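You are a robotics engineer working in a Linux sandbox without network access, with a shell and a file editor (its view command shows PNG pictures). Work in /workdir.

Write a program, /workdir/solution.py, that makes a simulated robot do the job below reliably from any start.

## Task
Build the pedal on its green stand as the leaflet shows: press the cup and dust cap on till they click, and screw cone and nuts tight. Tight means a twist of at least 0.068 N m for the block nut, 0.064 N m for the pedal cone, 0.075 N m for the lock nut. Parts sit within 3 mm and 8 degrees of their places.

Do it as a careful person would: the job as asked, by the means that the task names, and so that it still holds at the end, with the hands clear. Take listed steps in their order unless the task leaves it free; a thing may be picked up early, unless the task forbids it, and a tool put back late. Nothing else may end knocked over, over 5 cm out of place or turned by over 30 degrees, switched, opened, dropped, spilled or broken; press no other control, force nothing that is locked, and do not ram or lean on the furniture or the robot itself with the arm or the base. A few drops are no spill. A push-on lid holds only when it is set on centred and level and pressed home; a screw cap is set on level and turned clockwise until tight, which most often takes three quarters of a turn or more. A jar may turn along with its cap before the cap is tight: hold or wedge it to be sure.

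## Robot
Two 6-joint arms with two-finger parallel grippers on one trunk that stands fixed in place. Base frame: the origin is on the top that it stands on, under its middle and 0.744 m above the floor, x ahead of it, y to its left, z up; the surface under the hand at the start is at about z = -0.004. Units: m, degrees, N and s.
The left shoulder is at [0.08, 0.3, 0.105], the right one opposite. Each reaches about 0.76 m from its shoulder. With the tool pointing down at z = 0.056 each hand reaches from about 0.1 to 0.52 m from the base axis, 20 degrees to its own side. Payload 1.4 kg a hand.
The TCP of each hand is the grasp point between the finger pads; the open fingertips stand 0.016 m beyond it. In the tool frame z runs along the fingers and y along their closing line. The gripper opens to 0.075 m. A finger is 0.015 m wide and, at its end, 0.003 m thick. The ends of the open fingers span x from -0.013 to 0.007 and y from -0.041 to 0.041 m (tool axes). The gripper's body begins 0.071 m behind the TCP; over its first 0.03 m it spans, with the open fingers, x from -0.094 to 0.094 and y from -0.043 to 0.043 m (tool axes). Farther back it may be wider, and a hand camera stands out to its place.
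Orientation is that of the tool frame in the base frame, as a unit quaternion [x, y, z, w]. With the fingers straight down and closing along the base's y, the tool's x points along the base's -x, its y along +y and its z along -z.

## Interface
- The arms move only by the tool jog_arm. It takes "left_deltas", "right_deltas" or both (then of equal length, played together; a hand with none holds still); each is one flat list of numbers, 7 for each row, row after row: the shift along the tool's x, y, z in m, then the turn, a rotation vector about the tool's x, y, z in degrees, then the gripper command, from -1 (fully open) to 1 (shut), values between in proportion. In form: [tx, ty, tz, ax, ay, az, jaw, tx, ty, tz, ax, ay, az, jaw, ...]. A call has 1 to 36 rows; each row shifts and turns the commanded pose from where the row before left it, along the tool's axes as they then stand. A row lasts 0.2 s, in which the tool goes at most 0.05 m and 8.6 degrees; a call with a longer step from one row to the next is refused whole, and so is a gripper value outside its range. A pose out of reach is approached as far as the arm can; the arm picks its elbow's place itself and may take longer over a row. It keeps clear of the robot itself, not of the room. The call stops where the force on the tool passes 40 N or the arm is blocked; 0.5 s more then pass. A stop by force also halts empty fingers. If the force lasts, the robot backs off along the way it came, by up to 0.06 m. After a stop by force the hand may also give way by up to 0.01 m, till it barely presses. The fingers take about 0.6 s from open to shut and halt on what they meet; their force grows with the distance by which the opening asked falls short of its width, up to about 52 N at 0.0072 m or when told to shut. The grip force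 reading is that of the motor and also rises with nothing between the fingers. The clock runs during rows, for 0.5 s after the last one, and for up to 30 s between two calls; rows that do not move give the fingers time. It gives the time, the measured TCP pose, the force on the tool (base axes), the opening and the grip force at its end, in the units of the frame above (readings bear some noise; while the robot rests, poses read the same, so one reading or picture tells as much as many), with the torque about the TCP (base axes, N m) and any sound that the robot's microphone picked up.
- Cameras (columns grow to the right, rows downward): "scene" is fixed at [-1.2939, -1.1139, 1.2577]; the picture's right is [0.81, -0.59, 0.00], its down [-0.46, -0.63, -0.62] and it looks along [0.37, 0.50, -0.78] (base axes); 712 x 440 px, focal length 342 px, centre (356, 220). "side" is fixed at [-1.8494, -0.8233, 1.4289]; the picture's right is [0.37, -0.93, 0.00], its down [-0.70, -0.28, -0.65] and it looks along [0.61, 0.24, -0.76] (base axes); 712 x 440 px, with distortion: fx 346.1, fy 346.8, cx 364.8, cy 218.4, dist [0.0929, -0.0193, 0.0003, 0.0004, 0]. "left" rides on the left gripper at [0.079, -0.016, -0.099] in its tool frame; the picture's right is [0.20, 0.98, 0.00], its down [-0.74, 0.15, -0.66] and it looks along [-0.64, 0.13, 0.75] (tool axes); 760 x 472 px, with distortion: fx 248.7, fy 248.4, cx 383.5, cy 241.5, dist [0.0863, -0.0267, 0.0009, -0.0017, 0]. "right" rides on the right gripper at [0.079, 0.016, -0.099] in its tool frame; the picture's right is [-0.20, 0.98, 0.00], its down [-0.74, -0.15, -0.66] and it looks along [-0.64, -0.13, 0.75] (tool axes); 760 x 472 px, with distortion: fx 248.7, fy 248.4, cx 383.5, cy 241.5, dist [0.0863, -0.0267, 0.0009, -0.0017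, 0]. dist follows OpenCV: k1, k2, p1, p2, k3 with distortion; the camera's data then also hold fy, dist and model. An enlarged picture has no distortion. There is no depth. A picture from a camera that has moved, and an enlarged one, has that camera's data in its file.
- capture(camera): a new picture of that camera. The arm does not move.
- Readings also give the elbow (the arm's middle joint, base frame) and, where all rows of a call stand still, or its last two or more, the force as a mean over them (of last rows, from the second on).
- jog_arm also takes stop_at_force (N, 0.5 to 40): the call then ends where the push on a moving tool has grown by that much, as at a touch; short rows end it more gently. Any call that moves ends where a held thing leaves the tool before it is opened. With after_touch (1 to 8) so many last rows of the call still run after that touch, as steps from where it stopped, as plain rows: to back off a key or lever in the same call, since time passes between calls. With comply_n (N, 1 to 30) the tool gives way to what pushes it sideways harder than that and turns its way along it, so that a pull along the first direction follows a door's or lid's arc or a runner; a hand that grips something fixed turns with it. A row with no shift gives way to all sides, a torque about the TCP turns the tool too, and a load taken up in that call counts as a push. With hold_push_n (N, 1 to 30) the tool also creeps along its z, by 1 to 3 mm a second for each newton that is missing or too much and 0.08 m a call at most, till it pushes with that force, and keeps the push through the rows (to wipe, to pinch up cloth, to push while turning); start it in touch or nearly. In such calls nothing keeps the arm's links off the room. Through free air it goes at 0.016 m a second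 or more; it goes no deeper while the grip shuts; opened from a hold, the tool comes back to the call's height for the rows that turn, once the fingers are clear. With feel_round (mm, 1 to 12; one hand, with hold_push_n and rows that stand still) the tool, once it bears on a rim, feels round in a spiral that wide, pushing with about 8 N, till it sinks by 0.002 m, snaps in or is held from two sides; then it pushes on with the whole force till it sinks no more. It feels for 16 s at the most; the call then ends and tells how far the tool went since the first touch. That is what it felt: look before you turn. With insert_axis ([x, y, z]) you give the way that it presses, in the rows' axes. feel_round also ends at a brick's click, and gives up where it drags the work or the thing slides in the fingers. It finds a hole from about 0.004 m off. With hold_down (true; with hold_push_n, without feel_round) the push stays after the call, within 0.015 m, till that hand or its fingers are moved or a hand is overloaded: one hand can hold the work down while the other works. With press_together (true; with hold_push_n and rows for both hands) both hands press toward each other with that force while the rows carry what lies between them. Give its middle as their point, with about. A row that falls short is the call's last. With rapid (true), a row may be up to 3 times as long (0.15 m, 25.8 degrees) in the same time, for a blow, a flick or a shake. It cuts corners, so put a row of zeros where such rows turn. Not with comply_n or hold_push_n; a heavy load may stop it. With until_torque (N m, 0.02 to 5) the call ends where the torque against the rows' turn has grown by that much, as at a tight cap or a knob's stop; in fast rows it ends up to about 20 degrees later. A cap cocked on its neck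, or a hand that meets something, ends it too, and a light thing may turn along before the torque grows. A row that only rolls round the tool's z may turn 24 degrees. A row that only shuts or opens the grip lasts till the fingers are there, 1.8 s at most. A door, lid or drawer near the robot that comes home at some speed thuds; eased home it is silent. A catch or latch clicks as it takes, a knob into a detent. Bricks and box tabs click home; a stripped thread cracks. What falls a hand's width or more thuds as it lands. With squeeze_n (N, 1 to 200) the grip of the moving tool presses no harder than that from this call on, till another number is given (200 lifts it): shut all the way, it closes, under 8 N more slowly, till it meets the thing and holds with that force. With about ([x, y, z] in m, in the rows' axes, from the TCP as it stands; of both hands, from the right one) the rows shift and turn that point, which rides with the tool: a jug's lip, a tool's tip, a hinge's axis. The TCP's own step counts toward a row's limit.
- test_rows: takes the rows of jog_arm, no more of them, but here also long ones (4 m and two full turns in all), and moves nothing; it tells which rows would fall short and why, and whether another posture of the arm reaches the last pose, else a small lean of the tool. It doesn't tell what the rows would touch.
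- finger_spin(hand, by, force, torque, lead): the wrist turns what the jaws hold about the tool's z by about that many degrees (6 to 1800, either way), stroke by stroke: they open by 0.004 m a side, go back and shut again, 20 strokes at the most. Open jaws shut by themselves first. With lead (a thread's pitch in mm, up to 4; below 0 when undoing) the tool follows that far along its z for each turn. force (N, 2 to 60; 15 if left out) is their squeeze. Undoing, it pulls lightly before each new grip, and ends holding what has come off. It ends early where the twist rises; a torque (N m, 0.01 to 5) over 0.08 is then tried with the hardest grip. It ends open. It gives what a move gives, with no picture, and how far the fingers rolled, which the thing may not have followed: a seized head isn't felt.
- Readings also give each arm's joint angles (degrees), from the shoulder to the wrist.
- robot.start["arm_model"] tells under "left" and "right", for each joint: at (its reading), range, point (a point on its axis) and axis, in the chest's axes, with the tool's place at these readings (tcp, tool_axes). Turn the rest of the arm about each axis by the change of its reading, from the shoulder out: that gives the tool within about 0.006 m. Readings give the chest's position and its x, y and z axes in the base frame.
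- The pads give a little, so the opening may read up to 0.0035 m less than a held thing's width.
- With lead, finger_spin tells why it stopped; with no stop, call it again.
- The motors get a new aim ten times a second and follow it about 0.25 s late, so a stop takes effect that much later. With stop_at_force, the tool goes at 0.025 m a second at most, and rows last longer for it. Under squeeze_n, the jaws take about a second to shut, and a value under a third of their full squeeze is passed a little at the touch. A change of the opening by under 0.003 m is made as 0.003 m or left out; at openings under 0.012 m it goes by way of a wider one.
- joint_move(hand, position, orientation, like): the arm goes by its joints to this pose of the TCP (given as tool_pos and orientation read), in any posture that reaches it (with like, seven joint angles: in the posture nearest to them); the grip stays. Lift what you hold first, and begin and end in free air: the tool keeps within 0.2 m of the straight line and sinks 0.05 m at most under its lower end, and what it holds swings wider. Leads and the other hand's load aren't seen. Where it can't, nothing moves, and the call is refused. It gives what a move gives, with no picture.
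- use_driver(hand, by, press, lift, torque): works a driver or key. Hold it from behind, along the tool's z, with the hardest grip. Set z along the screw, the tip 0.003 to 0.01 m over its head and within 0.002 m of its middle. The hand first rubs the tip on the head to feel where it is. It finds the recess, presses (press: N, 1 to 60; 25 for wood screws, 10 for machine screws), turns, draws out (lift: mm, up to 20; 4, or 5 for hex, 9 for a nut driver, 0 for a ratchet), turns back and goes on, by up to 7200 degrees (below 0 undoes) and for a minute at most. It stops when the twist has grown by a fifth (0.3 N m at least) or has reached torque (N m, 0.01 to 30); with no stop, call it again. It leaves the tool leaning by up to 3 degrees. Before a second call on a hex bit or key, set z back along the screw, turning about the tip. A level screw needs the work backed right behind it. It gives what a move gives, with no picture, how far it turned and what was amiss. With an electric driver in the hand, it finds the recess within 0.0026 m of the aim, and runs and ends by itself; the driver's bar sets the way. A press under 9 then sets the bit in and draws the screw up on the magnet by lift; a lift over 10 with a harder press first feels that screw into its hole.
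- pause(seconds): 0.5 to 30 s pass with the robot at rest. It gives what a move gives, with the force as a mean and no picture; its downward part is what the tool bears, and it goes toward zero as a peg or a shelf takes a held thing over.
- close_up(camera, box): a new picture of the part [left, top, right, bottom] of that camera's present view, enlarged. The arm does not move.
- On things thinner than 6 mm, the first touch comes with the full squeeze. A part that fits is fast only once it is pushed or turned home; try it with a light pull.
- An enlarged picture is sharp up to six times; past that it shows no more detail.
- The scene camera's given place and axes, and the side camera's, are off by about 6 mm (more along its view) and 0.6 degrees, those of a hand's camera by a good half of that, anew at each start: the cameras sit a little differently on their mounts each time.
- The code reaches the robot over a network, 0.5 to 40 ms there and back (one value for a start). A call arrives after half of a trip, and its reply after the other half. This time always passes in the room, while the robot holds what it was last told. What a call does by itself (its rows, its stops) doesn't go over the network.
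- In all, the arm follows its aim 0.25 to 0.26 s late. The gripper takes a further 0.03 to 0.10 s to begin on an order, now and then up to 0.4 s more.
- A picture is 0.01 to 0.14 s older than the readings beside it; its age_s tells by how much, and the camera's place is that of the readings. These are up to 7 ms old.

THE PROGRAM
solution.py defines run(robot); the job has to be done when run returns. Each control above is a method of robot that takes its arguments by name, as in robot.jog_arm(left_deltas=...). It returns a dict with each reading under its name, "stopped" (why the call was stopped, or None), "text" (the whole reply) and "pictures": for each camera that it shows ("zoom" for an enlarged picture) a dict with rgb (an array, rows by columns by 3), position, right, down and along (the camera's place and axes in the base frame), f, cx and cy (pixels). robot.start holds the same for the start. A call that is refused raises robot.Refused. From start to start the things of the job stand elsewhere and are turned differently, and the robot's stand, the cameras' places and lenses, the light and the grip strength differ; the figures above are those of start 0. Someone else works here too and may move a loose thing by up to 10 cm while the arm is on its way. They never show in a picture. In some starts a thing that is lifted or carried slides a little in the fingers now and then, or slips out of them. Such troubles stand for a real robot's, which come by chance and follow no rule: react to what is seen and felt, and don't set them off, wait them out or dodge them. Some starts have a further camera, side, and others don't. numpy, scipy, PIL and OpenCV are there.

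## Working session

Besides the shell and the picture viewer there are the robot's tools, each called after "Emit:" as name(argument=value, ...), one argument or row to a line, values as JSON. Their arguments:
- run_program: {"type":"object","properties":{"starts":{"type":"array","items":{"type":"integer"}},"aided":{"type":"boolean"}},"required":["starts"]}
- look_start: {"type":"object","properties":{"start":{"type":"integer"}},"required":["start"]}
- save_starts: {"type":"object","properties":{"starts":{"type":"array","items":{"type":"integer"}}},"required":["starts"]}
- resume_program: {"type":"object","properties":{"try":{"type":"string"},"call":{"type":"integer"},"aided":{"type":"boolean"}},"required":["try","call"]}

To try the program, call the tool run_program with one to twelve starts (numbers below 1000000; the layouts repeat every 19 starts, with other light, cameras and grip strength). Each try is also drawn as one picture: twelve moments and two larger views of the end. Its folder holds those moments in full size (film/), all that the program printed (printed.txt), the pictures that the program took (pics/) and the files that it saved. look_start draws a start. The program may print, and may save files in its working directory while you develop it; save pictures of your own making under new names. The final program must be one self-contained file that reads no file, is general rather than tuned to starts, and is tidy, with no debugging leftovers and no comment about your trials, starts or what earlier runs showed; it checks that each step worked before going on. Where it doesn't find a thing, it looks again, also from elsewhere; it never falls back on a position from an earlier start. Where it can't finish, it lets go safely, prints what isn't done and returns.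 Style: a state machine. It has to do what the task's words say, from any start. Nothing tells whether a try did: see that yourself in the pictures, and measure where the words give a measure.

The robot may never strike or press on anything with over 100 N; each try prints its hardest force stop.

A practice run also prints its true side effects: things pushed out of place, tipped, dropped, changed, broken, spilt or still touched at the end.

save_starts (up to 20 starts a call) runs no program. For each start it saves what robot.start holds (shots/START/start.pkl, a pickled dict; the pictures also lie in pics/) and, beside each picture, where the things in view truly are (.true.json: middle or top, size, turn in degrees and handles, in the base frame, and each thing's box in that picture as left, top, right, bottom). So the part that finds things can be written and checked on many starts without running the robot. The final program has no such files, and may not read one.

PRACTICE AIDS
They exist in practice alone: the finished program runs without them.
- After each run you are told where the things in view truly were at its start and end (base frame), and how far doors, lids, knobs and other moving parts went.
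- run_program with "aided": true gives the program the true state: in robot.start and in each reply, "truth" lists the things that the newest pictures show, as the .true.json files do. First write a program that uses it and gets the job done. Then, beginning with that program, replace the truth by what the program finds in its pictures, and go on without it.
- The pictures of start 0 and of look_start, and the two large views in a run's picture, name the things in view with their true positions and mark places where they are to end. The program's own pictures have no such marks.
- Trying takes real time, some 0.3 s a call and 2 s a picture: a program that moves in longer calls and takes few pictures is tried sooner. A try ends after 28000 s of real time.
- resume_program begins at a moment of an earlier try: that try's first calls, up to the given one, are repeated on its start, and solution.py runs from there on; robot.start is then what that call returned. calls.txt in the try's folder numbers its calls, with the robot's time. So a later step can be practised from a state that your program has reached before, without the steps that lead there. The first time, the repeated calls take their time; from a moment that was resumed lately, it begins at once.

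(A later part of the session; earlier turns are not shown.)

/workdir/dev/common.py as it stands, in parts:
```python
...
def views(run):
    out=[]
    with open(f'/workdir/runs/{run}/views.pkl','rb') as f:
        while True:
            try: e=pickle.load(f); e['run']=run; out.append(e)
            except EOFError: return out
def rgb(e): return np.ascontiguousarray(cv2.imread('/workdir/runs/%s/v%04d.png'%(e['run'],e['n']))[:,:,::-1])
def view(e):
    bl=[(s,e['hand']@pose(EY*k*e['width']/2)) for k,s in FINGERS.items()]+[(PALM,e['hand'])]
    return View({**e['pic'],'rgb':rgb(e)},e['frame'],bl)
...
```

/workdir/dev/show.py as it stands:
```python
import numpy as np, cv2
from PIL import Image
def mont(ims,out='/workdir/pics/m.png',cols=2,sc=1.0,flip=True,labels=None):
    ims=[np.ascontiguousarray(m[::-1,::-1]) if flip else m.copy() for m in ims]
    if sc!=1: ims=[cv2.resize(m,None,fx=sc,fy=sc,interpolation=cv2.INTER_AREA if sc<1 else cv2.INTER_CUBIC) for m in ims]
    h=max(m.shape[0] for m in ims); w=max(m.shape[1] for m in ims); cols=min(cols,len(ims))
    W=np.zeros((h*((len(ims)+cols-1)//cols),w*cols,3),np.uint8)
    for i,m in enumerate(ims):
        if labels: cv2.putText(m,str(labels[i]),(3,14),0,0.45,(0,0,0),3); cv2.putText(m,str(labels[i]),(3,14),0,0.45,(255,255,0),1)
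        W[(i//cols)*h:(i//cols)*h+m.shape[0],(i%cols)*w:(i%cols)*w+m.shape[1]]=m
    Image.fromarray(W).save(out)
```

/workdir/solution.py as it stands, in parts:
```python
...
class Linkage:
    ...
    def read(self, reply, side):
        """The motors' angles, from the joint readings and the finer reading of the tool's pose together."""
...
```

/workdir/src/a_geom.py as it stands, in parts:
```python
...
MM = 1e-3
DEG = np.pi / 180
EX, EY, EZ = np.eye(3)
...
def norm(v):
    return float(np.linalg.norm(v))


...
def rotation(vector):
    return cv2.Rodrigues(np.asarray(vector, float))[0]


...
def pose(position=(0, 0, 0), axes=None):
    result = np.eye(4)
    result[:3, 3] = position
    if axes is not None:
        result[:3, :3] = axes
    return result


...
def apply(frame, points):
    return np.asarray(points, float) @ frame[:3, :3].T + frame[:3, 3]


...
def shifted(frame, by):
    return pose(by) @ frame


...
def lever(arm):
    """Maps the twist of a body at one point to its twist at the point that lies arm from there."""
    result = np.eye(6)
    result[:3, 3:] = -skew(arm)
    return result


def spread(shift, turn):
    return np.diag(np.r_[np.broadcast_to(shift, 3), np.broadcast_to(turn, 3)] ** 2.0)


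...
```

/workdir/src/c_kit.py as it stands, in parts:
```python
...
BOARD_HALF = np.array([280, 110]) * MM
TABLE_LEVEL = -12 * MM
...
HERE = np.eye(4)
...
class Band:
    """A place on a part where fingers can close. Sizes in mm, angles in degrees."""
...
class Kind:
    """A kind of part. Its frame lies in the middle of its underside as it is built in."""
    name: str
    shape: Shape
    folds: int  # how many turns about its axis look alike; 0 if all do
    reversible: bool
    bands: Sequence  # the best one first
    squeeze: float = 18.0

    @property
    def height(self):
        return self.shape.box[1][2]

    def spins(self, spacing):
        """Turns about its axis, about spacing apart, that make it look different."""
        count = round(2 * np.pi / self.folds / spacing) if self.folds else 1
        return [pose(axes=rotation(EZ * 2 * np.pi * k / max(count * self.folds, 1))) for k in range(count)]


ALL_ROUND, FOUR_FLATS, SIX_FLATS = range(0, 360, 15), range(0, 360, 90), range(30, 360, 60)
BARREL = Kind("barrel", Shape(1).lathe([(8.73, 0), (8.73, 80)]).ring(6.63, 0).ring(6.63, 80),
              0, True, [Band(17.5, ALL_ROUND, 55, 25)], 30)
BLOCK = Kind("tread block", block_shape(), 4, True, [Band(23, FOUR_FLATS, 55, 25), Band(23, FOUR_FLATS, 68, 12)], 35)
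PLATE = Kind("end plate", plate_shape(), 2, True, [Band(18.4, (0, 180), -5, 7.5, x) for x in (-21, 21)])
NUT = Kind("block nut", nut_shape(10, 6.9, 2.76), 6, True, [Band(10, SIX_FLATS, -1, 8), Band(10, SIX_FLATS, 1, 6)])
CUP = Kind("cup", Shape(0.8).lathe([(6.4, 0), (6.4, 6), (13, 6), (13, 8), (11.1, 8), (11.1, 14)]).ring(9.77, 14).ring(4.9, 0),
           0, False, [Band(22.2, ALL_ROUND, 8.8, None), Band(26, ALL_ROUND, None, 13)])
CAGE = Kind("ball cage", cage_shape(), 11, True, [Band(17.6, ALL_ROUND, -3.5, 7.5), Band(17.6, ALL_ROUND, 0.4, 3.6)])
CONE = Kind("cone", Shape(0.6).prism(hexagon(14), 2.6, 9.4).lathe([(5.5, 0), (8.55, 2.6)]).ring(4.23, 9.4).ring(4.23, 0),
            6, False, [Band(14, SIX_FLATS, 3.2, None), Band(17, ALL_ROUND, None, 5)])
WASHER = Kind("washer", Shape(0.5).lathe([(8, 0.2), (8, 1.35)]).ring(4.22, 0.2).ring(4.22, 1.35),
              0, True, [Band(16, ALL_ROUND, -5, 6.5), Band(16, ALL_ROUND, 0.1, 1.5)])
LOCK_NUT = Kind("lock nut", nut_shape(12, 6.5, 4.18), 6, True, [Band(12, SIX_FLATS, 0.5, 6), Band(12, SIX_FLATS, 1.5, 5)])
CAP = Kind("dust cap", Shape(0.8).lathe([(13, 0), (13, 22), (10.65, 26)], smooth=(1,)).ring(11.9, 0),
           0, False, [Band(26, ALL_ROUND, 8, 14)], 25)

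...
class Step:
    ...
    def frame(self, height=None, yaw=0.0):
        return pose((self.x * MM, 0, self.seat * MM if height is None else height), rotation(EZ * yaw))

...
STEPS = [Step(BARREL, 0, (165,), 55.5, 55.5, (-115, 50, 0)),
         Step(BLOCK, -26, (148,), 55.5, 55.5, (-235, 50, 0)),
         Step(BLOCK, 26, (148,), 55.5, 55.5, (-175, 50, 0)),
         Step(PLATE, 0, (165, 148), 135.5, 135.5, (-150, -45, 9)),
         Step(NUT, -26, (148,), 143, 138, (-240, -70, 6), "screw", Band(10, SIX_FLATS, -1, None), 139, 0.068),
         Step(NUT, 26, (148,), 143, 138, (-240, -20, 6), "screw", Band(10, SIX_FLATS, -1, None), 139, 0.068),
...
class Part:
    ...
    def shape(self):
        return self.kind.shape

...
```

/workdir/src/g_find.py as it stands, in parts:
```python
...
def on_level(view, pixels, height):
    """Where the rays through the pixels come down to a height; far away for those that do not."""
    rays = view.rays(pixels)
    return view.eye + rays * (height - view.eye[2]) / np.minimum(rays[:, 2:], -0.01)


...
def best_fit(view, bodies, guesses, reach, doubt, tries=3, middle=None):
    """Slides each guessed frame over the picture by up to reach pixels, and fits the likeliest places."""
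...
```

```bash
cd /workdir && grep -nE 'push|!!|stand moved|CHECKPOINT|==|fixed|pressing|turning|SETBACK|pad|grasp|hold' runs/018_start18/log.txt | sed -E 's/tau.*lag//; s/ +/ /g' | cut -c1-160; dev/sc 018_start18 | cut -c1-120 | grep '^z'
```

```text
1:[1732 2100s] == cone
2: turning left lean 36.0 117.68743303068513 130.0
180: !! 1913 jog_arm {'stopped': 'stopped in row 13 (left hand): the held thing left the tool; the commanded pose is now the measured one', 'stopped in row 13 (
181:[1913 2468s] SETBACK the left arm was stopped: stopped in row 13 (left hand): the held thing left the tool; the commanded pose is now the measured one
182: pad [ -3.81 -5.19 163.34] 0.0072
187: turning left lean 36.0 117.70401691781089 130.0
263: !! 1991 jog_arm {'stopped': 'stopped in row 13 (left hand): the held thing left the tool; the commanded pose is now the measured one', 'stopped in row 13 (
264:[1991 2598s] SETBACK the left arm was stopped: stopped in row 13 (left hand): the held thing left the tool; the commanded pose is now the measured one
265: pad [ -5.09 -4.34 163.76] 0.0076
269: turning left lean 36.0 117.75201435637742 130.0
293: !! 2018 jog_arm {'stopped': 'stopped in row 4 (left hand): the held thing left the tool; the commanded pose is now the measured one', 'stopped in row 4 (le
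294:[2018 2634s] SETBACK the left arm was stopped: stopped in row 4 (left hand): the held thing left the tool; the commanded pose is now the measured one
295: pad [ -3.51 -2.25 163.9 ] 0.0072
299: turning left lean 36.0 117.79049249824324 130.0
338:[2063 2694s] fixed 0.13
340: stand moved [-0.53 -0.01 0. 0. 0. -0.49]
341:[2065 2699s] CHECKPOINT 9
342:[2065 2699s] == washer
349: grasp right [-1.61 -0.97 -1.26 -0.6 -5.17 0.46] width 0.0148 0.016 16.7
351: hold True 0.0148 [ 2.98 -0.19 12.43] [-0.5 -0.01 -0.87]
353: hold True 0.0148 [ 2.97 -0.16 12.46] [-0.5 -0.02 -0.87]
356: hold True 0.0148 [ 2.98 -0.17 12.48] [-0.5 -0.01 -0.87]
453: !! 2228 jog_arm {'heard': 'thud'} ['heard: thud']
460:[2231 2861s] CHECKPOINT 9.5
461:[2231 2861s] CHECKPOINT 10
462:[2231 2861s] == lock nut
469: grasp left [ 0.07 0.25 0.83 2.76 -0.44 0.2 ] width 0.0112 0.012 22.1
471: hold True 0.0112 [ 5.5 -0.1 17.95] [-0.57 0.01 -0.82]
473: hold True 0.0112 [ 5.52 -0.06 17.92] [-0.57 0. -0.82]
477: hold True 0.0112 [ 5.55 -0.06 17.91] [-0.57 0.01 -0.82]
551:[2348 2975s] CHECKPOINT 10.5
552: turning left lean 45.0 117.79973900360106 130.0
772:[2561 3426s] SETBACK the fingers missed the lock nut
773: pad [ 0.05 1.05 161.69] 0.0148
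777: turning left lean 36.0 117.7764408910488 130.0
895:[2669 3642s] SETBACK the fingers missed the lock nut
896: pad [ -0.07 0.17 162.78] 0.0152
900: turning left lean 45.0 117.81388479239259 130.0
982:[2749 3786s] SETBACK the fingers missed the lock nut
983: pad [ -0.03 -0.16 161.37] 0.0152
987: turning left lean 36.0 117.86084679175856 130.0
1007:[2779 3827s] SETBACK the fingers missed the lock nut
1008: pad [ -0.09 0.38 160.42] 0.0152
1012: turning left lean 45.0 117.8866831191382 130.0
1032:[2801 3859s] SETBACK the fingers missed the lock nut
1033: pad [ -1.12 -0.2 161.41] 0.0152
1038: stand moved [-0.2 0.68 0. 0. 0. -0.93]
1039:[2806 3867s] CHECKPOINT 11
1040:[2806 3867s] == dust cap
1047: grasp right [-0.63 0.47 -0.81 -1.11 -0.7 0.57] width 0.0248 0.026000000000000002 21.6
1049: hold True 0.0248 [ 9.21 -0.05 22.15] [-0.56 -0.01 -0.83]
1051: hold True 0.0248 [ 9.15 -0.1 22.19] [-0.56 -0.01 -0.83]
1054: hold True 0.0248 [ 9.18 -0.13 22.36] [-0.57 -0.01 -0.82]
1181:[2982 4031s] CHECKPOINT 11.5
1182: pressing right lean 19.999999999999993 150.0
1198: push 4 [-4.22 -5.3 0.28] [-1.1 -1.1 0.7 0.09 0.01 -0.01] [-0.89 0.78 1.39 0.51 0.11 0.11] 0.0 None
1199: push 8 [-3.17 -7.09 -4.05] [-0.9 -2.4 2.1 0.07 0.05 -0.01] [-0.99 1.2 2.33 0.64 0.14 0.11] 0.0 None
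1203:[3024 4079s] fixed None
1205: stand moved [-0.09 0.16 0. 0. 0. 0.26]
1206:[3026 4083s] CHECKPOINT 12
z150.6 y0 | 118 w15.2 g14 : 15.2/14/10 15.2/14/13 15.2/14/12 15.2/13/13 15.2/13/12 15.2/14/9
z150.3 y-126 | 118 w15.6 g12 : 15.6/11/9 15.6/11/11 15.6/11/12 15.6/12/11 15.6/11/13 15.6/11/9
z150.0 y107 | 118 w15.2 g11 : 15.2/11/7
z149.6 y-23 | 118 w15.2 g10 : 15.2/10/11
z149.3 y-149 | 118 w13.6 g13 : 13.6/13/11
z148.9 y78 | 118 w14.4 g7 : 13.6/14/9
z148.6 y-40 | 118 w14.8 g11 : 13.6/10/10
z148.3 y-160 | 118 w15.6 g14 : 14.0/6/9
z147.9 y76 | 118 w14.8 g13 : 13.6/10/9
z147.6 y-40 | 118 w14.8 g11 : 13.6/10/13
z147.2 y-161 | 118 w14.4 g8 : 13.6/9/9
z146.8 y76 | 118 w15.2 g12 : 15.2/12/12
z146.6 y-48 | 118 w15.2 g12 : 13.6/14/14
z146.3 y-160 | 118 w14.4 g9 : 13.6/10/7
z145.9 y80 | 118 w15.2 g10 : 13.6/12/9
z145.6 y-39 | 118 w14.0 g13 : 13.6/10/11
z145.2 y-160 | 118 w13.6 g8 : 13.6/8/8
z144.9 y79 | 118 w13.6 g9 : 15.2/12/10
z144.6 y-2 | 118 w15.2 g11 : 7.2/20/12
z144.8 y-122 | 118 w15.2 g14 : 6.8/39/3
z144.7 y117 | 118 w15.2 g9 : 7.2/22/8
z144.7 y-2 | 118 w15.2 g14 : 14.8/9/7
z144.7 y-122 | 118 w15.2 g13 : 14.8/8/5
z144.7 y117 | 118 w15.6 g10 :
z144.6 y117 | 118 w15.2 g10 : 13.6/11/1 14.4/14/21 7.2/21/16 7.2/22/20 7.2/21/20 7.2/21/15
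z144.7 y-1 | 118 w15.2 g11 : 13.6/10/8 14.4/14/18 7.2/12/15 7.6/12/17 7.2/11/16 7.2/12/10
z144.7 y-121 | 118 w15.2 g14 : 7.2/14/14
z144.7 y118 | 118 w15.2 g9 : 7.2/30/9
z144.7 y-1 | 118 w15.2 g12 : 7.2/31/12
z144.7 y-122 | 118 w15.2 g8 : 7.2/44/12
z144.7 y118 | 118 w15.2 g13 :
z144.7 y118 | 118 w15.2 g10 : 13.6/11/8 14.4/15/20
z144.6 y118 | 118 w15.6 g8 : 13.6/7/7 14.4/11/20 15.2/10/14 13.6/10/10 14.8/16/22
z144.6 y58 | 88 w13.2 g22 : 14.8/24/24
z161.8 y31 | 118 w12.0 g8 : 11.6/8/8 11.6/7/10 11.6/7/14 11.6/8/16 11.6/7/15 11.6/7/8
z162.0 y-99 | 118 w12.0 g8 : 11.2/19/11 11.2/19/11 11.2/19/11 11.2/20/14 11.2/19/11 11.2/20/8
z161.8 y139 | 118 w12.0 g9 : 12.0/8/8
z161.4 y20 | 118 w12.0 g8 : 11.2/19/9
z161.1 y-100 | 118 w12.0 g9 : 12.0/7/11
z160.7 y140 | 118 w12.0 g7 : 11.2/19/10
z160.4 y20 | 118 w12.0 g9 : 11.6/7/5
z160.1 y-100 | 118 w12.0 g8 : 11.2/18/10
z159.7 y139 | 118 w11.6 g12 : 11.6/11/11
z159.4 y20 | 118 w12.0 g9 : 11.2/20/11
z159.1 y-100 | 118 w12.0 g9 : 11.6/7/10
z158.8 y140 | 118 w12.0 g6 : 11.2/18/9
z158.4 y19 | 118 w12.0 g9 : 12.0/7/9
z158.1 y-100 | 118 w11.6 g11 : 11.6/11/10
z157.8 y141 | 118 w11.2 g20 : 11.2/20/12
z157.5 y19 | 118 w11.6 g12 : 11.6/13/14
z157.2 y-101 | 118 w12.0 g9 : 11.2/20/10
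z156.8 y137 | 118 w12.4 g10 : 12.8/15/19
z156.6 y38 | 118 w12.8 g9 : 12.0/12/15
z156.4 y-89 | 118 w12.0 g9 : 12.4/10/19
z156.5 y150 | 118 w12.0 g15 : 12.4/10/21
z156.5 y30 | 118 w11.6 g15 : 12.0/9/14
z156.5 y-89 | 118 w11.2 g20 : 12.0/9/18
z156.5 y150 | 118 w12.0 g8 : 12.4/10/18
z156.5 y30 | 118 w12.0 g7 : 12.0/9/13
z156.5 y-89 | 118 w11.6 g8 : 12.0/8/12
z156.6 y150 | 118 w11.6 g9 : 12.4/10/15
z156.6 y30 | 118 w11.6 g12 : 12.0/12/18
z156.6 y-89 | 118 w11.6 g18 : 12.4/10/19
z156.6 y150 | 118 w11.2 g21 : 12.4/11/18
z156.6 y30 | 118 w14.8 g8 :
z156.5 y31 | 118 w11.2 g18 : 12.8/15/16 12.8/9/12 12.0/9/22 13.2/15/20 12.4/10/13 12.4/11/19
z156.4 y-88 | 118 w12.0 g7 : 13.2/13/18 12.4/11/10 12.4/9/19 13.2/13/23 12.4/10/15 12.4/10/18
z156.5 y151 | 118 w12.0 g10 : 12.4/11/18
z156.5 y31 | 118 w12.0 g8 : 12.0/10/16
z156.5 y-88 | 118 w12.0 g9 : 12.4/11/19
z156.5 y151 | 118 w12.0 g8 : 12.4/11/19
z156.5 y31 | 118 w11.6 g13 : 12.4/9/15
z156.5 y-89 | 118 w12.0 g8 : 12.4/12/17
z156.5 y151 | 118 w12.0 g7 : 12.0/10/16
z156.5 y31 | 118 w11.2 g19 : 12.4/11/15
z156.5 y-89 | 118 w12.0 g7 : 12.4/10/21
z156.5 y150 | 118 w12.0 g18 : 12.4/12/16
z156.5 y31 | 118 w12.0 g8 : 12.0/9/15
z156.5 y-89 | 118 w15.2 g12 :
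z156.4 y-89 | 118 w12.0 g10 : 13.2/13/19 12.4/10/8 12.0/12/22 13.2/12/19 12.4/8/10 12.4/12/16
z156.5 y150 | 118 w12.0 g7 : 12.8/14/19 12.4/12/14 12.0/10/21 13.2/15/19 12.0/9/10 12.4/11/20
z156.5 y30 | 118 w12.0 g8 : 12.4/10/16
z156.5 y-89 | 118 w11.6 g15 : 12.0/9/15
z156.5 y150 | 118 w11.2 g19 : 12.0/10/15
z156.5 y31 | 118 w11.2 g18 : 12.0/11/17
z156.5 y-89 | 118 w11.6 g19 : 12.4/11/17
z156.5 y150 | 118 w15.2 g11 :
z156.5 y151 | 118 w15.2 g10 :
z156.5 y150 | 118 w15.2 g14 :
```

```bash
cd /workdir && ls -la --time-style=full-iso runs/018_start18/{solution.py,v0000.png,v0100.png,log.txt} | awk '{print $7,$9}'; ls -la --time-style=full-iso solution.py | awk '{print $7}'; dev/lg 018_start18 | sed -n '357,459p' | grep -v '^ p[ea]' ; dev/lg 018_start18 | sed -n '436,459p' | grep '^ p[ea]' | tr '\n' ';'; echo; dev/lg 018_start18 | sed -n '1055,1203p' | grep -v '^ p[ea]' | cut -c1-100;  dev/lg 018_start18 | sed -n '1170,1203p' | grep '^ p[ea]' | tr '\n' ';'
```

```text
04:25:57.391912596 runs/018_start18/log.txt
02:31:49.727185994 runs/018_start18/solution.py
03:02:51.775674253 runs/018_start18/v0000.png
03:36:36.311771038 runs/018_start18/v0100.png
02:31:26.228007628
 at [-3.1 -5.9 195.0] lean [0.3 -1.5] yaw 16.4 
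 at [-6.8 1.2 177.1] lean [0.6 -1.9] yaw 15.3 
 at [-5.8 1.0 175.9] lean [-0.4 -3.3] yaw 15.9 
 at [-4.4 3.1 175.9] lean [0.4 -2.4] yaw 16.2 
 at [-4.0 0.1 171.9] lean [-0.3 -2.4] yaw 15.9 
 at [-1.9 1.3 170.1] lean [0.2 -1.0] yaw 15.0 
 at [-3.0 -0.6 169.3] lean [-0.5 -2.3] yaw 16.6 
 at [-2.8 -0.7 169.3] lean [0.1 -1.3] yaw 15.1 
 at [-2.3 2.0 171.3] lean [-0.4 -2.7] yaw 15.6 
 at [-2.9 1.4 171.3] lean [-0.5 -3.1] yaw 16.7 
 at [-1.9 1.1 170.0] lean [-0.5 -2.6] yaw 14.5 
 at [-2.0 1.4 169.8] lean [0.4 -3.1] yaw 17.9 
 entering
 at [0.2 -1.7 165.5] lean [0.2 -2.5] yaw 22.7 
 entering
 at [-3.3 -0.2 166.3] lean [2.5 -1.1] yaw 25.6 
 entering
 at [-2.9 1.2 166.3] lean [2.2 -1.9] yaw 25.6 
 entering
 at [-1.4 0.8 165.1] lean [1.7 -2.0] yaw 26.1 
 entering
 at [-2.3 1.1 161.3] lean [3.5 -0.8] yaw 32.9 
 entered True
 at [-5.2 1.1 165.1] lean [3.0 1.1] yaw 37.9 
 !! 2228 jog_arm {'heard': 'thud'} ['heard: thud']
 released
 at [-0.5 1.0 145.3] lean [-0.5 0.0] yaw 37.7 
 pedal 98 l 0.52/429 [-0. 0. -0.]; part 98 l None; part 99 r None; pedal 99 r 0.54/506 [-0.1 -0.7 0.1]; pedal 100 l 0.52/431 [0. 0. 0.]; part 100 l 0.39/69 [-1.2 0.4 -3.6]; part 101 r None; pedal 101 r 0.51/482 [-0. -0.4 -0.8]; pedal 102 l 0.51/434 [0. 0. 0.]; part 102 l None; part 103 r None; pedal 103 r 0.53/450 [1.8 2.5 -0.3]; pedal 104 l 0.49/456 [-0. 0. -0.]; part 104 l 0.61/25 [-0.6 1.1 -6.1]; pedal 105 r 0.55/568 [-0.3 -0.1 0.4]; part 105 r None;
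 crept [-0.2 0.2 0.7]
 at [-0.3 -4.4 194.3] lean [-0.6 -0.4] yaw -178.7 
 at [-6.0 1.0 173.2] lean [1.0 -0.6] yaw -179.6 
 at [-2.7 2.5 174.3] lean [0.1 -1.2] yaw -180.0 
 at [-3.3 2.4 174.4] lean [0.7 -0.8] yaw 178.9 
 at [-1.7 0.7 167.8] lean [-0.1 -0.9] yaw -178.8 
 at [-1.7 1.5 168.7] lean [-0.2 -1.4] yaw -178.2 
 at [-2.4 1.3 170.0] lean [0.2 -1.1] yaw -178.6 
 at [-2.4 1.4 170.0] lean [0.3 -1.1] yaw -178.6 
 at [-2.4 1.4 170.0] lean [0.3 -1.0] yaw -178.6 
 at [-2.4 1.4 170.0] lean [0.3 -1.1] yaw -178.7 
 at [-2.4 0.9 170.1] lean [0.0 -0.6] yaw -179.9 
 at [-2.5 1.3 171.] lean [-0.5 0.1] yaw 178.1 
 entering
 at [0.8 -0.6 161.6] lean [-1.7 0.9] yaw 178.0 
 entered True
 at [-0.7 0.5 147.8] lean [-0.2 -0.2] yaw 174.0 
 at [-0.7 -0.8 147.3] lean [0.1 0.4] yaw 172.8 
 entering
 at [-0.7 -0.8 147.2] lean [0.0 0.4] yaw 172.7 
 entering
 at [-0.0 -0.9 146.2] lean [-0.2 0.5] yaw 173.0 
 entering
 at [-0.0 -0.9 146.3] lean [-0.4 0.6] yaw 172.9 
 entering
 at [-0.0 -0.9 146.4] lean [-0.7 0.8] yaw 173.0 
 entering
 at [-0.1 -0.8 146.3] lean [-0.7 0.8] yaw 173.0 
 entering
 at [-0.1 -0.8 146.3] lean [-0.7 0.8] yaw 173.0 
 entered False
 at [-4.4 -0.7 141.1] lean [11.5 1.2] yaw 159.2 
 released
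 at [0.0 0.2 142.5] lean [-0.5 0.0] yaw 158.9 
[2982 4031s] CHECKPOINT 11.5
 pressing r lean 19.999999999999993 150.0
 at [0.0 0.2 142.5] lean [-0.5 0.0] yaw 158.5 
 at [-0.0 0.2 142.5] lean [-0.5 -0.0] yaw 158.4 
 at [-0.0 0.2 142.5] lean [-0.5 -0.] yaw 158.3 
 at [-0.0 0.2 142.5] lean [-0.5 0.0] yaw 158.2 
 at [-0.0 0.2 142.5] lean [-0.5 0.0] yaw 158.2 
 push 4 [-4.2 -5.3 0.2] [-1.1 -1.1 0.7 0.0 0.0 -0.0] tau [0.0 -0.4 -0.0 0.2 -0.0 0.0] lag [-0.8 0.7 
 push 8 [-3.1 -7.0 -4.0] [-0.9 -2.4 2.1 0.0 0.0 -0.0] tau [-0.4 -1.0 -0.2 0.4 0.0 0.] lag [-0.9 1.2 
 at [-0.4 0.6 141.8] lean [-0.4 0.0] yaw 158.2 
[3024 4079s] fixed None
 pedal 280 l 0.42/312 [-0. -0. 0.]; part 280 l 0.50/191 [-1.2 0.5 -6.]; part 281 r None; pedal 281 r 0.45/398 [-0.7 -0.4 -1.1]; pedal 282 l 0.49/208 [-0. -0. -0.]; part 282 l 0.85/194 [0. 0.3 1.5]; pedal 283 r 0.55/299 [1.5 2.1 -1.1]; part 283 r 0.80/205 [-0.4 0.7 -0.9]; pedal 284 r 0.62/243 [0.7 2.2 -0.4]; part 284 r 0.77/204 [-0.5 0.4 -0.9]; pedal 285 r 0.61/352 [-1.1 -1.7 0.9]; part 285 r 0.78/204 [-0.3 0.2 -0.5]; pedal 286 r 0.66/350 [1.2 -0.7 0.5]; part 286 r 0.81/194 [-0.3 0.3 -0.6]; pedal 287 r 0.65/318 [-0.2 0.1 0.6]; part 287 r 0.80/194 [-0.2 0.2 -0.5]; pedal 288 r 0.65/318 [-0.1 -0.1 0.3]; part 288 r 0.80/188 [-0.2 0.2 -0.4]; pedal 289 r 0.58/346 [2.3 -0.7 -1.]; part 289 r 0.79/204 [-0.6 0.5 -1.1];
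```

```bash
cd /workdir
dev/lg 018_start18 | sed -n '357,459p' | grep -E '^ part' | awk '{printf "%s%s %s; ",$2,$3,$4}'; cd dev; python3 ov.py 018_start18 90 91 92 93 98 99 102 103 289 -s0.62 -c3 -raw
```

```text
68l 0.49/51; 69r 0.67/152; 70l 0.61/55; 71r 0.70/153; 72l 0.65/59; 73r 0.67/153; 74l 0.61/60; 75r 0.67/153; 76l 0.65/59; 77r 0.70/153; 78l 0.61/54; 79r 0.67/153; 80l 0.59/64; 81r 0.67/153; 82l 0.60/53; 83r 0.69/151; 84l 0.57/62; 85r 0.66/153; 86l 0.64/61; 87r 0.68/153; 88l 0.62/55; 89r 0.67/152; 90l 0.59/56; 91r 0.61/129; 92l 0.47/23; 93r None; 94l None; 95r None; 96l None; 97r None; 98l None; 99r None; 100l 0.39/69; 101r None; 102l None; 103r None; 104l 0.61/25; 105r None; 
```

View /workdir/pics/m.png

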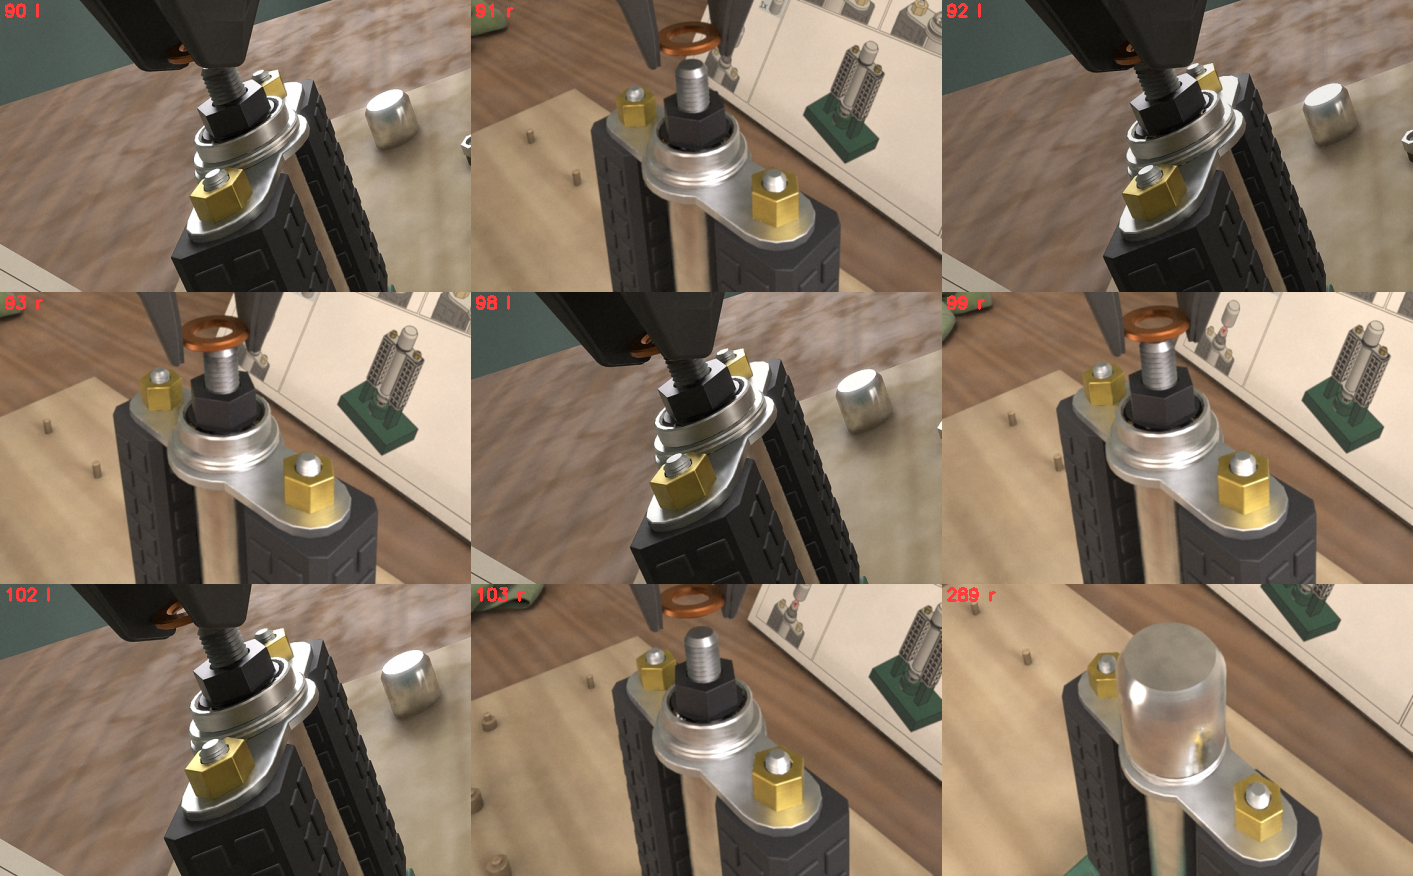

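```bash
cd /workdir && cat > dev/en.py <<'EOF'
import re,sys
for run in sys.argv[1:]:
    L=open(f'/workdir/runs/{run}/log.txt').read().split('\n'); name='';seq=[];side=''
    for l in L:
        if '==' in l: name=l.split('== ')[1]; seq=[]
        if l.startswith('  grasp'): side=l.split()[1][0]
        if l.startswith('  at '): seq.append('(%s)'%' '.join('%.1f'%float(x) for x in re.findall(r'\[(.*?)\]',l)[0].split()))
        if 'entering' in l and '>' not in seq: seq.append('>')
        if 'entered' in l and '>' in seq:
            k=seq.index('>'); print(run[:3],name[:9],side,k,''.join(seq[k-1:]),l.split()[-1][0]); seq=[]
EOF
python3 dev/en.py $(ls runs | grep -E '^01[0-8]'); ls runs/017_start18/v0000.png runs/017_start18/solution.py runs/017_start18/v0197.png runs/010*/solution.py runs/010*/log.txt -la --time-style=full-iso | awk '{print $7,$9}'; cd dev; python3 - <<'EOF'
from common import *
import os
for run in ('017_start18','018_start18'):
    V=views(run); last=None
    for e in V[::22]:
        t=os.path.getmtime(f"/workdir/runs/{run}/v{e['n']:04d}.png")
        if last: print(e['tag'][:8],e['n'],'%.0fs %dc %.2f'%(e['clock']-last[1],e['call']-last[2],(t-last[0])/max(1,e['clock']-last[1])),end=' | ')
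        last=t,e['clock'],e['call']
    print()
EOF
```

```text
014 block nut l 11 (26.6 1.9 151.4)>(25.5 0.7 144.7) T
017 cup r 10 (-1.5 0.7 168.4)>(0.5 -0.9 163.7)(-0.7 -1.0 163.7)(-0.1 0.6 162.7) T
017 cup r 8 (-0.6 0.6 140.2)>(-0.7 0.8 139.8)(-0.8 1.0 139.7)(-0.8 0.9 139.7)(-0.8 0.9 139.7)(3.7 -0.1 136.5)(3.3 -0.2 136.5) F
017 ball cage r 11 (-0.6 0.7 166.7)>(1.1 0.1 162.2) T
017 cone r 7 (-1.0 0.4 167.0)>(-0.3 -0.0 160.3) T
018 washer r 12 (-2.1 1.4 169.9)>(0.3 -1.7 165.6)(-3.4 -0.2 166.4)(-2.9 1.2 166.3)(-1.4 0.9 165.1)(-2.4 1.1 161.4) T
018 lock nut l 11 (1.4 1.1 168.2)>(0.3 0.8 161.6) T
018 dust cap r 12 (-2.6 1.3 171.0)>(0.9 -0.6 161.7) T
018 dust cap r 2 (-0.8 -0.8 147.4)>(-0.7 -0.8 147.3)(-0.0 -0.9 146.3)(-0.0 -0.9 146.3)(-0.1 -0.9 146.4)(-0.1 -0.9 146.4)(-0.2 -0.9 146.4) F
23:57:09.415141578 runs/010_start18/log.txt
23:46:34.865075801 runs/010_start18/solution.py
23:52:38.107128608 runs/010_start4/log.txt
23:46:34.440770988 runs/010_start4/solution.py
01:41:00.690082552 runs/017_start18/solution.py
01:41:10.539439943 runs/017_start18/v0000.png
02:23:42.663561950 runs/017_start18/v0197.png
block nu 22 260s 154c 2.35 | cup 44 169s 122c 3.03 | cup 66 66s 75c 1.08 | cup 88 60s 75c 3.27 | ball cag 110 81s 70c 2.04 | ball cag 132 83s 84c 1.34 | cone 154 82s 78c 1.39 | cone 176 65s 63c 1.15 | 
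cone 22 271s 142c 3.09 | cone 44 227s 123c 3.35 | washer 66 147s 110c 1.90 | washer 88 12s 89c 9.86 | lock nut 110 126s 54c 0.53 | lock nut 132 24s 72c 3.36 | lock nut 154 176s 88c 1.93 | lock nut 176 297s 129c 2.93 | lock nut 198 248s 124c 2.92 | lock nut 220 188s 113c 2.80 | dust cap 242 110s 85c 1.42 | dust cap 264 0s 84c 102.70 | dust cap 286 122s 53c 0.79 | 
```

```bash
cd /workdir
cat dev/common.py; cd dev; python3 - <<'EOF'
from common import *
ims=[]
for s in (6,8,11,15):
    V=views(f'009_start{s}')
    print(s,[(e['n'],e['tag'][:6]+e['side'][0],int(e['pic']['f'])) for e in V if e['tag'] and e['n']>28][:60] if s==15 else len(V))
    S=[e for e in V if e['tag']=='survey']
    for e in (S[0],S[-1]): ims.append(cv2.resize(view(e).rgb[::-1,::-1],(684,425),interpolation=cv2.INTER_AREA))
cv2.imwrite('/workdir/pics/m.png',np.vstack([np.hstack(ims[i:i+2]) for i in range(0,8,2)])[:,:,::-1])
EOF
```

```text
import sys,pickle,time; sys.path.insert(0,'/workdir/src')
from l_fix import *
from show import mont
np.set_printoptions(precision=2,suppress=True,linewidth=170)
def camframe(p):
    R=Rotation.from_matrix(np.c_[p['right'],p['down'],p['along']]).as_matrix(); return pose(p['position'],R)
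def draw(view,bodies,im=None,col=(255,0,0),sc=1):
    im=(view.rgb.copy() if sc==1 else cv2.resize(view.rgb,None,fx=sc,fy=sc,interpolation=cv2.INTER_CUBIC)) if im is None else im
    p,t=view.outline(bodies)
    if len(p):
        for u,v in (view.project(p)+0.5)*sc-0.5: cv2.circle(im,(int(round(u*16)),int(round(v*16))),14,col,-1,cv2.LINE_AA,4)
    return im
def truthpose(t):
    return pose([*t['centre'][:2],t['foot_top_z'][0]],rotation(EZ*t['yaw']*DEG))
def views(run):
    out=[]
    with open(f'/workdir/runs/{run}/views.pkl','rb') as f:
        while True:
            try: e=pickle.load(f); e['run']=run; out.append(e)
            except EOFError: return out
def rgb(e): return np.ascontiguousarray(cv2.imread('/workdir/runs/%s/v%04d.png'%(e['run'],e['n']))[:,:,::-1])
def view(e):
    bl=[(s,e['hand']@pose(EY*k*e['width']/2)) for k,s in FINGERS.items()]+[(PALM,e['hand'])]
    return View({**e['pic'],'rgb':rgb(e)},e['frame'],bl)
def crop(im,c,r,size=240):
    M=np.array([[size/2/r,0,size/2-c[0]*size/2/r],[0,size/2/r,size/2-c[1]*size/2/r]]); return cv2.warpAffine(im,M,(size,size),flags=cv2.INTER_CUBIC)
6 78
8 58
11 80
15 [(29, 'calr', 699), (30, 'calr', 945), (31, 'calr', 915), (32, 'calr', 882), (33, 'calr', 789), (34, 'surveyl', 248), (35, 'surveyl', 496), (36, 'surveyl', 448), (37, 'surveyl', 248), (38, 'surveyl', 417), (39, 'surveyl', 383), (40, 'surveyl', 248), (41, 'surveyl', 452), (42, 'surveyl', 533), (43, 'chromel', 546), (44, 'chromel', 639), (45, 'chromel', 819), (46, 'tread l', 812), (47, 'tread l', 563), (48, 'tread l', 681), (49, 'tread l', 725), (50, 'end pll', 781), (51, 'end pll', 1153), (52, 'end pll', 1477), (53, 'block l', 1517), (54, 'block l', 1502), (55, 'block l', 1500), (56, 'block l', 1506), (57, 'block l', 1502), (58, 'block l', 1500), (59, 'pedal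 l', 1517), (60, 'surveyr', 248), (61, 'surveyr', 570), (62, 'surveyr', 586), (63, 'surveyr', 248), (64, 'surveyr', 477), (65, 'surveyr', 517), (66, 'ball cr', 1511), (67, 'dust cr', 1449), (68, 'dust cr', 1506), (69, 'dust cr', 1500)]
```

View /workdir/pics/m.png

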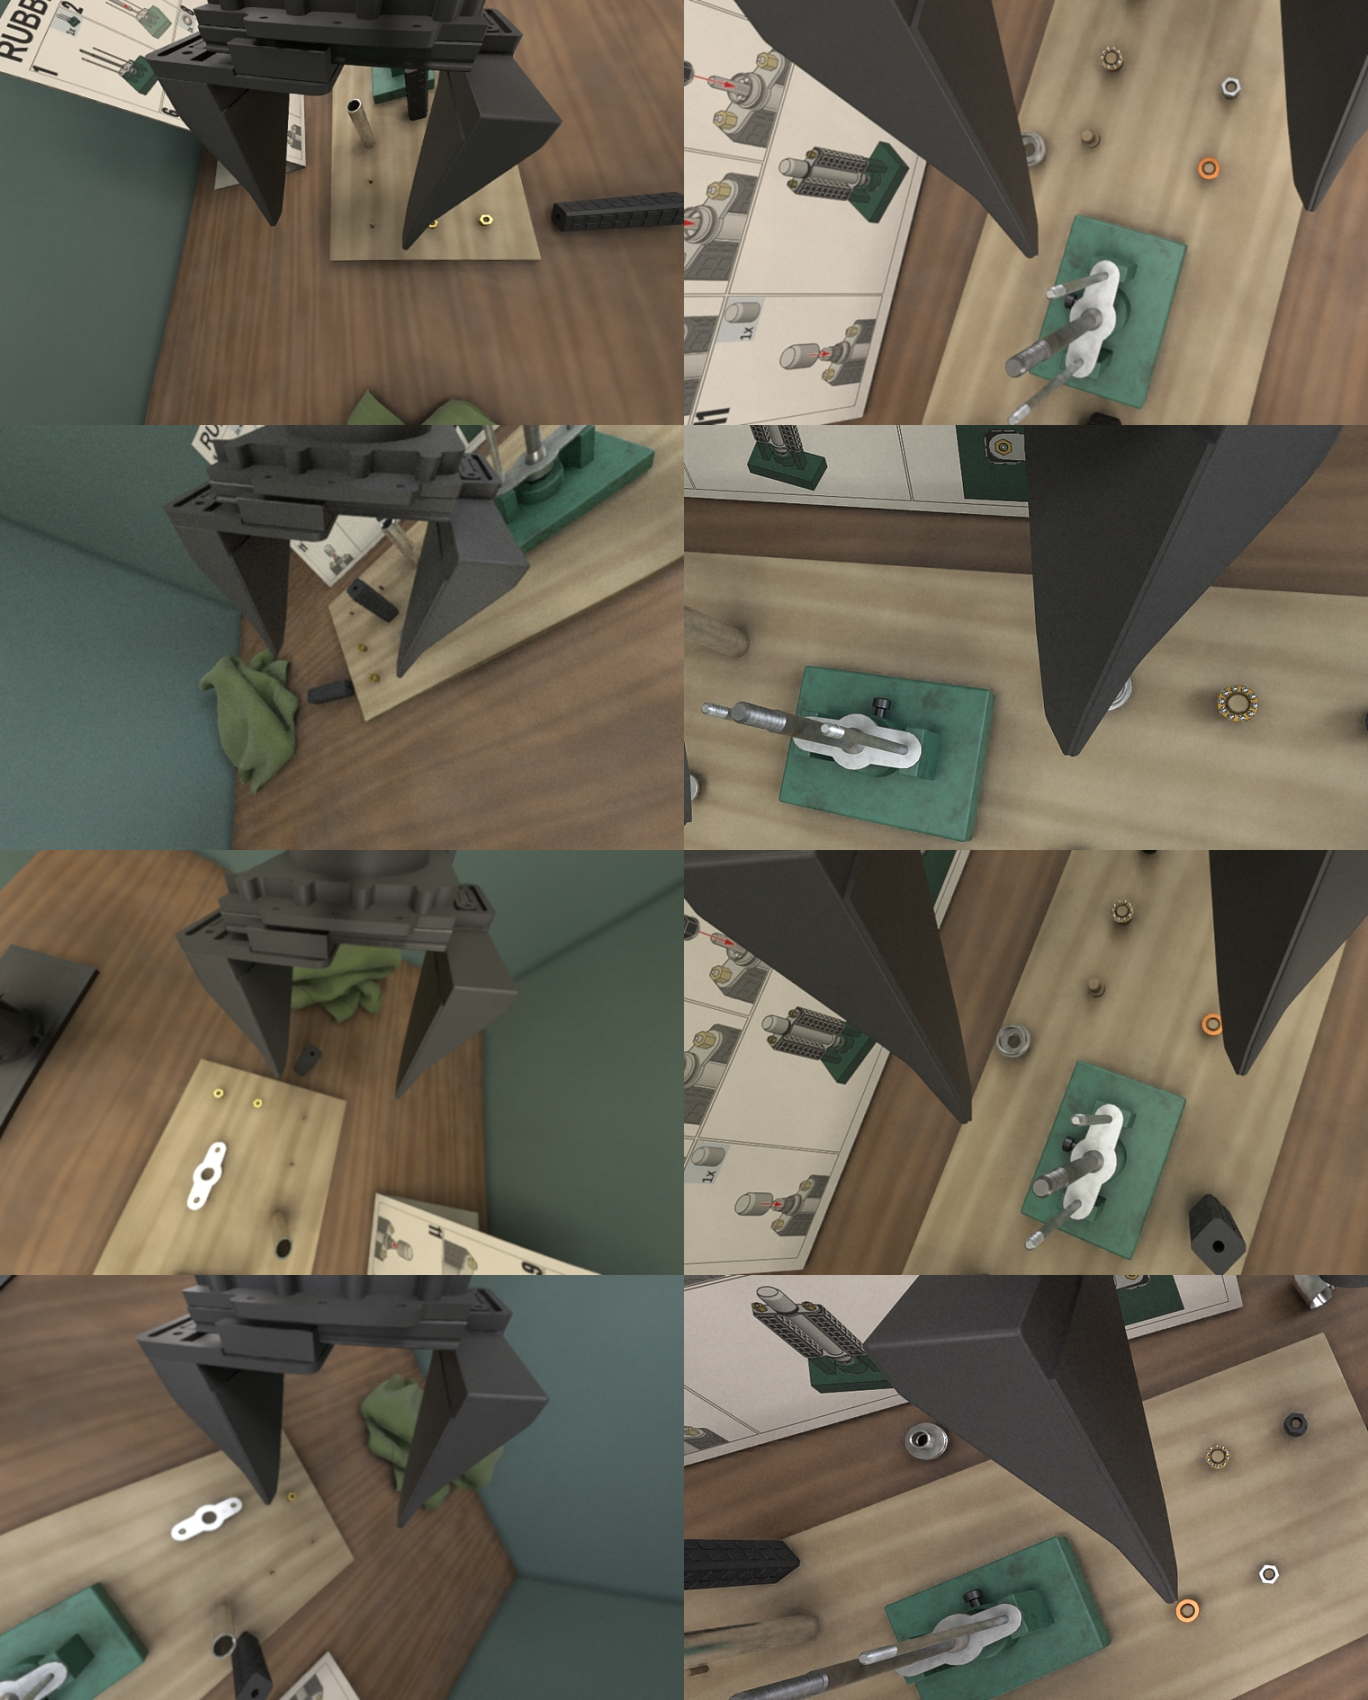

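```bash
cd /workdir && cat > dev/ed.py <<'EOF'
def sub(f,a,b,n=1):
    f='/workdir/'+(f if '/' in f else 'src/'+f+'.py'); s=open(f).read(); assert a in s,(f,a); open(f,'w').write(s.replace(a,b) if n==0 else s.replace(a,b,n))
def cut(f,a,b,new):
    """replace from the start of a up to (not including) b; b=None: to the end"""
    f='/workdir/'+(f if '/' in f else 'src/'+f+'.py'); s=open(f).read(); i=s.index(a); j=len(s) if b is None else s.index(b,i+1); open(f,'w').write(s[:i]+new+s[j:])
EOF
cd dev; python3 - <<'EOF'
from ed import *
sub('c_kit','''    bands: Sequence  # the best one first
    squeeze: float = 18.0
''','''    rests: Sequence  # the tilts of its axis at which it can lie, in degrees
    bands: Sequence  # the best one first
    squeeze: float = 18.0
''')
sub('c_kit','''for k in range(count)]


ALL_ROUND''','''for k in range(count)]

    def attitudes(self, tilt, spacing):
        """Its frames at one tilt for all headings, with its middle over the origin and its lowest point at z = 0."""
        lying = pose(axes=rotation(EY * tilt * DEG))
        lying = shifted(lying, -np.r_[apply(lying, self.shape.middle)[:2], apply(lying, self.shape.corners)[:, 2].min()])
        if tilt % 180 == 0:
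            return [spin @ lying for spin in self.spins(spacing)]
        return [pose(axes=rotation(EZ * yaw)) @ lying for yaw in np.arange(0, np.pi * (2 - self.reversible), spacing)]


ALL_ROUND''')
sub('c_kit','0, True, [Band(17.5','0, True, (0, 90), [Band(17.5')
sub('c_kit','4, True, [Band(23, FOUR_FLATS, 55','4, True, (0, 90), [Band(23, FOUR_FLATS, 55')
sub('c_kit','2, True, [Band(18.4','2, True, (0,), [Band(18.4')
sub('c_kit','6, True, [Band(10','6, True, (0, 90), [Band(10')
sub('c_kit','0, False, [Band(22.2','0, False, (0, 180, 42, 108), [Band(22.2')
sub('c_kit','11, True, [','11, True, (0,), [')
sub('c_kit','6, False, [Band(14','6, False, (0, 180, 103), [Band(14')
sub('c_kit','0, True, [Band(16','0, True, (0,), [Band(16')
sub('c_kit','6, True, [Band(12','6, True, (0, 90), [Band(12')
sub('c_kit','0, False, [Band(26','0, False, (0, 180, 90), [Band(26')
EOF
cat > t7.py <<'EOF'
from common import *
KINDS=list(dict.fromkeys(s.kind for s in STEPS))
NAMES={'barrel':'chrome barrel','cup':'pedal cup','cone':'pedal cone','washer':'copper washer'}
def identify(view,pixel,kinds):
    out=[]
    for kind in kinds:
        for tilt in kind.rests:
            att=kind.attitudes(tilt,12*DEG); guesses=[]
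            for floor in (0,TABLE_LEVEL):
                spot=on_level(view,pixel,floor+apply(att[0],kind.shape.middle)[2])[0]
                inside=(BOARD_HALF-np.abs(spot[:2])).min()
                if inside*(1 if floor==0 else -1)>-12*MM: guesses+=[shifted(a,(*spot[:2],floor)) for a in att]
            if not guesses: continue
            reach=12*MM*view.focal[0]/norm(spot-view.eye)
            lean=1 if tilt%180==0 else 4
            def doubt(f):
                c=lever(-f[:3,:3]@kind.shape.middle); return c@spread(np.array([10,10,3])*MM,np.array([lean,lean,8])*DEG)@c.T
            fit=best_fit(view,[(kind.shape,HERE)],guesses,reach,doubt,2)
            out.append((fit,kind,tilt))
    return sorted(out,key=lambda o:-o[0].merit)
if __name__=='__main__':
  for s in sys.argv[1:]:
    V=views(f'009_start{s}')
    for e in V:
        k=[k for k in KINDS if NAMES.get(k.name,k.name)==e['tag']]
        if not k or k[0] not in (BLOCK,CUP,CAP,BARREL): continue
        v=view(e); t0=time.time()
        r=identify(v,np.array([380.,236]),[BLOCK,CUP,CAP,BARREL])
        tt=[t['tilt'] for t in e['truth'] if t['name']==e['tag']]
        print(s,e['n'],k[0].name[:5],[int(t) for t in tt],'d%d'%(norm(r[0][0].frame[:3,3]-v.eye)/MM),' '.join('%s%d %.2f'%(kk.name[:3],t,f.merit) for f,kk,t in r[:3]),'%.0fs'%(time.time()-t0))
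EOF
(python3 t7.py 6 11 > /tmp/a.txt &  python3 t7.py 8 15 > /tmp/b.txt; wait; paste /tmp/a.txt /tmp/b.txt)
```

```text
6 43 barre [0] d274 bar0 0.64 dus90 0.56 bar90 0.45 1s	8 45 barre [0] d288 bar0 0.49 dus90 0.43 bar90 0.26 1s
6 44 tread [0, 90] d254 dus90 0.72 tre0 0.45 dus0 0.41 1s	8 54 cup [0] d286 cup0 0.64 dus90 0.40 dus0 0.40 1s
6 45 tread [0, 90] d287 dus90 0.69 tre0 0.61 bar0 0.48 1s	15 43 barre [0] d233 bar0 0.68 dus90 0.59 tre0 0.34 1s
6 46 tread [0, 90] d228 dus90 0.66 bar90 0.50 cup108 0.44 1s	15 44 barre [0] d255 dus90 0.49 bar0 0.48 tre90 0.40 1s
6 47 tread [0, 90] d234 bar90 0.57 dus90 0.40 tre90 0.35 1s	15 45 barre [0] d271 bar0 0.65 dus90 0.60 bar90 0.40 1s
6 63 cup [0] d256 cup0 0.66 cup42 0.43 cup108 0.42 1s	15 46 tread [0, 0] d307 dus90 0.65 bar0 0.50 dus180 0.46 1s
6 64 cup [0] d280 cup0 0.67 cup42 0.44 cup108 0.41 1s	15 47 tread [0, 0] d220 dus90 0.63 tre0 0.59 bar0 0.38 1s
6 75 dust  [0] d238 dus0 0.86 dus180 0.41 cup0 0.34 1s	15 48 tread [0, 0] d252 dus90 0.61 tre0 0.42 tre90 0.38 1s
6 76 dust  [0] d256 dus0 0.82 dus90 0.46 dus180 0.38 1s	15 49 tread [0, 0] d292 dus90 0.75 tre0 0.62 tre90 0.42 1s
6 77 dust  [0] d284 dus0 0.74 dus90 0.44 dus180 0.33 1s	15 59 cup [180] d254 cup180 0.68 dus90 0.40 cup42 0.38 1s
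11 43 barre [0] d245 bar0 0.60 dus90 0.42 tre0 0.20 1s	15 67 dust  [90] d233 dus90 0.67 dus180 0.25 dus0 0.22 1s
11 44 barre [0] d285 bar0 0.68 dus90 0.62 bar90 0.44 1s	15 68 dust  [90] d250 dus90 0.69 dus0 0.27 dus180 0.24 1s
11 45 tread [0, 0] d267 dus90 0.62 tre0 0.56 tre90 0.44 1s	15 69 dust  [90] d272 dus90 0.77 cup108 0.41 cup0 0.35 1s
11 46 tread [0, 0] d303 dus90 0.74 tre0 0.57 bar0 0.47 1s	
11 47 tread [0, 0] d268 tre0 0.72 dus90 0.56 bar0 0.50 1s	
11 48 tread [0, 0] d269 dus90 0.71 tre0 0.46 bar0 0.45 1s	
11 49 tread [0, 0] d308 dus90 0.68 tre0 0.64 bar0 0.48 1s	
11 65 cup [0] d257 cup0 0.64 cup42 0.43 cup180 0.43 1s	
11 77 dust  [180] d225 dus180 0.81 dus0 0.61 cup42 0.49 1s	
11 78 dust  [180] d240 dus180 0.77 dus90 0.51 dus0 0.46 1s	
11 79 dust  [180] d271 dus180 0.81 dus0 0.51 dus90 0.50 1s	
```

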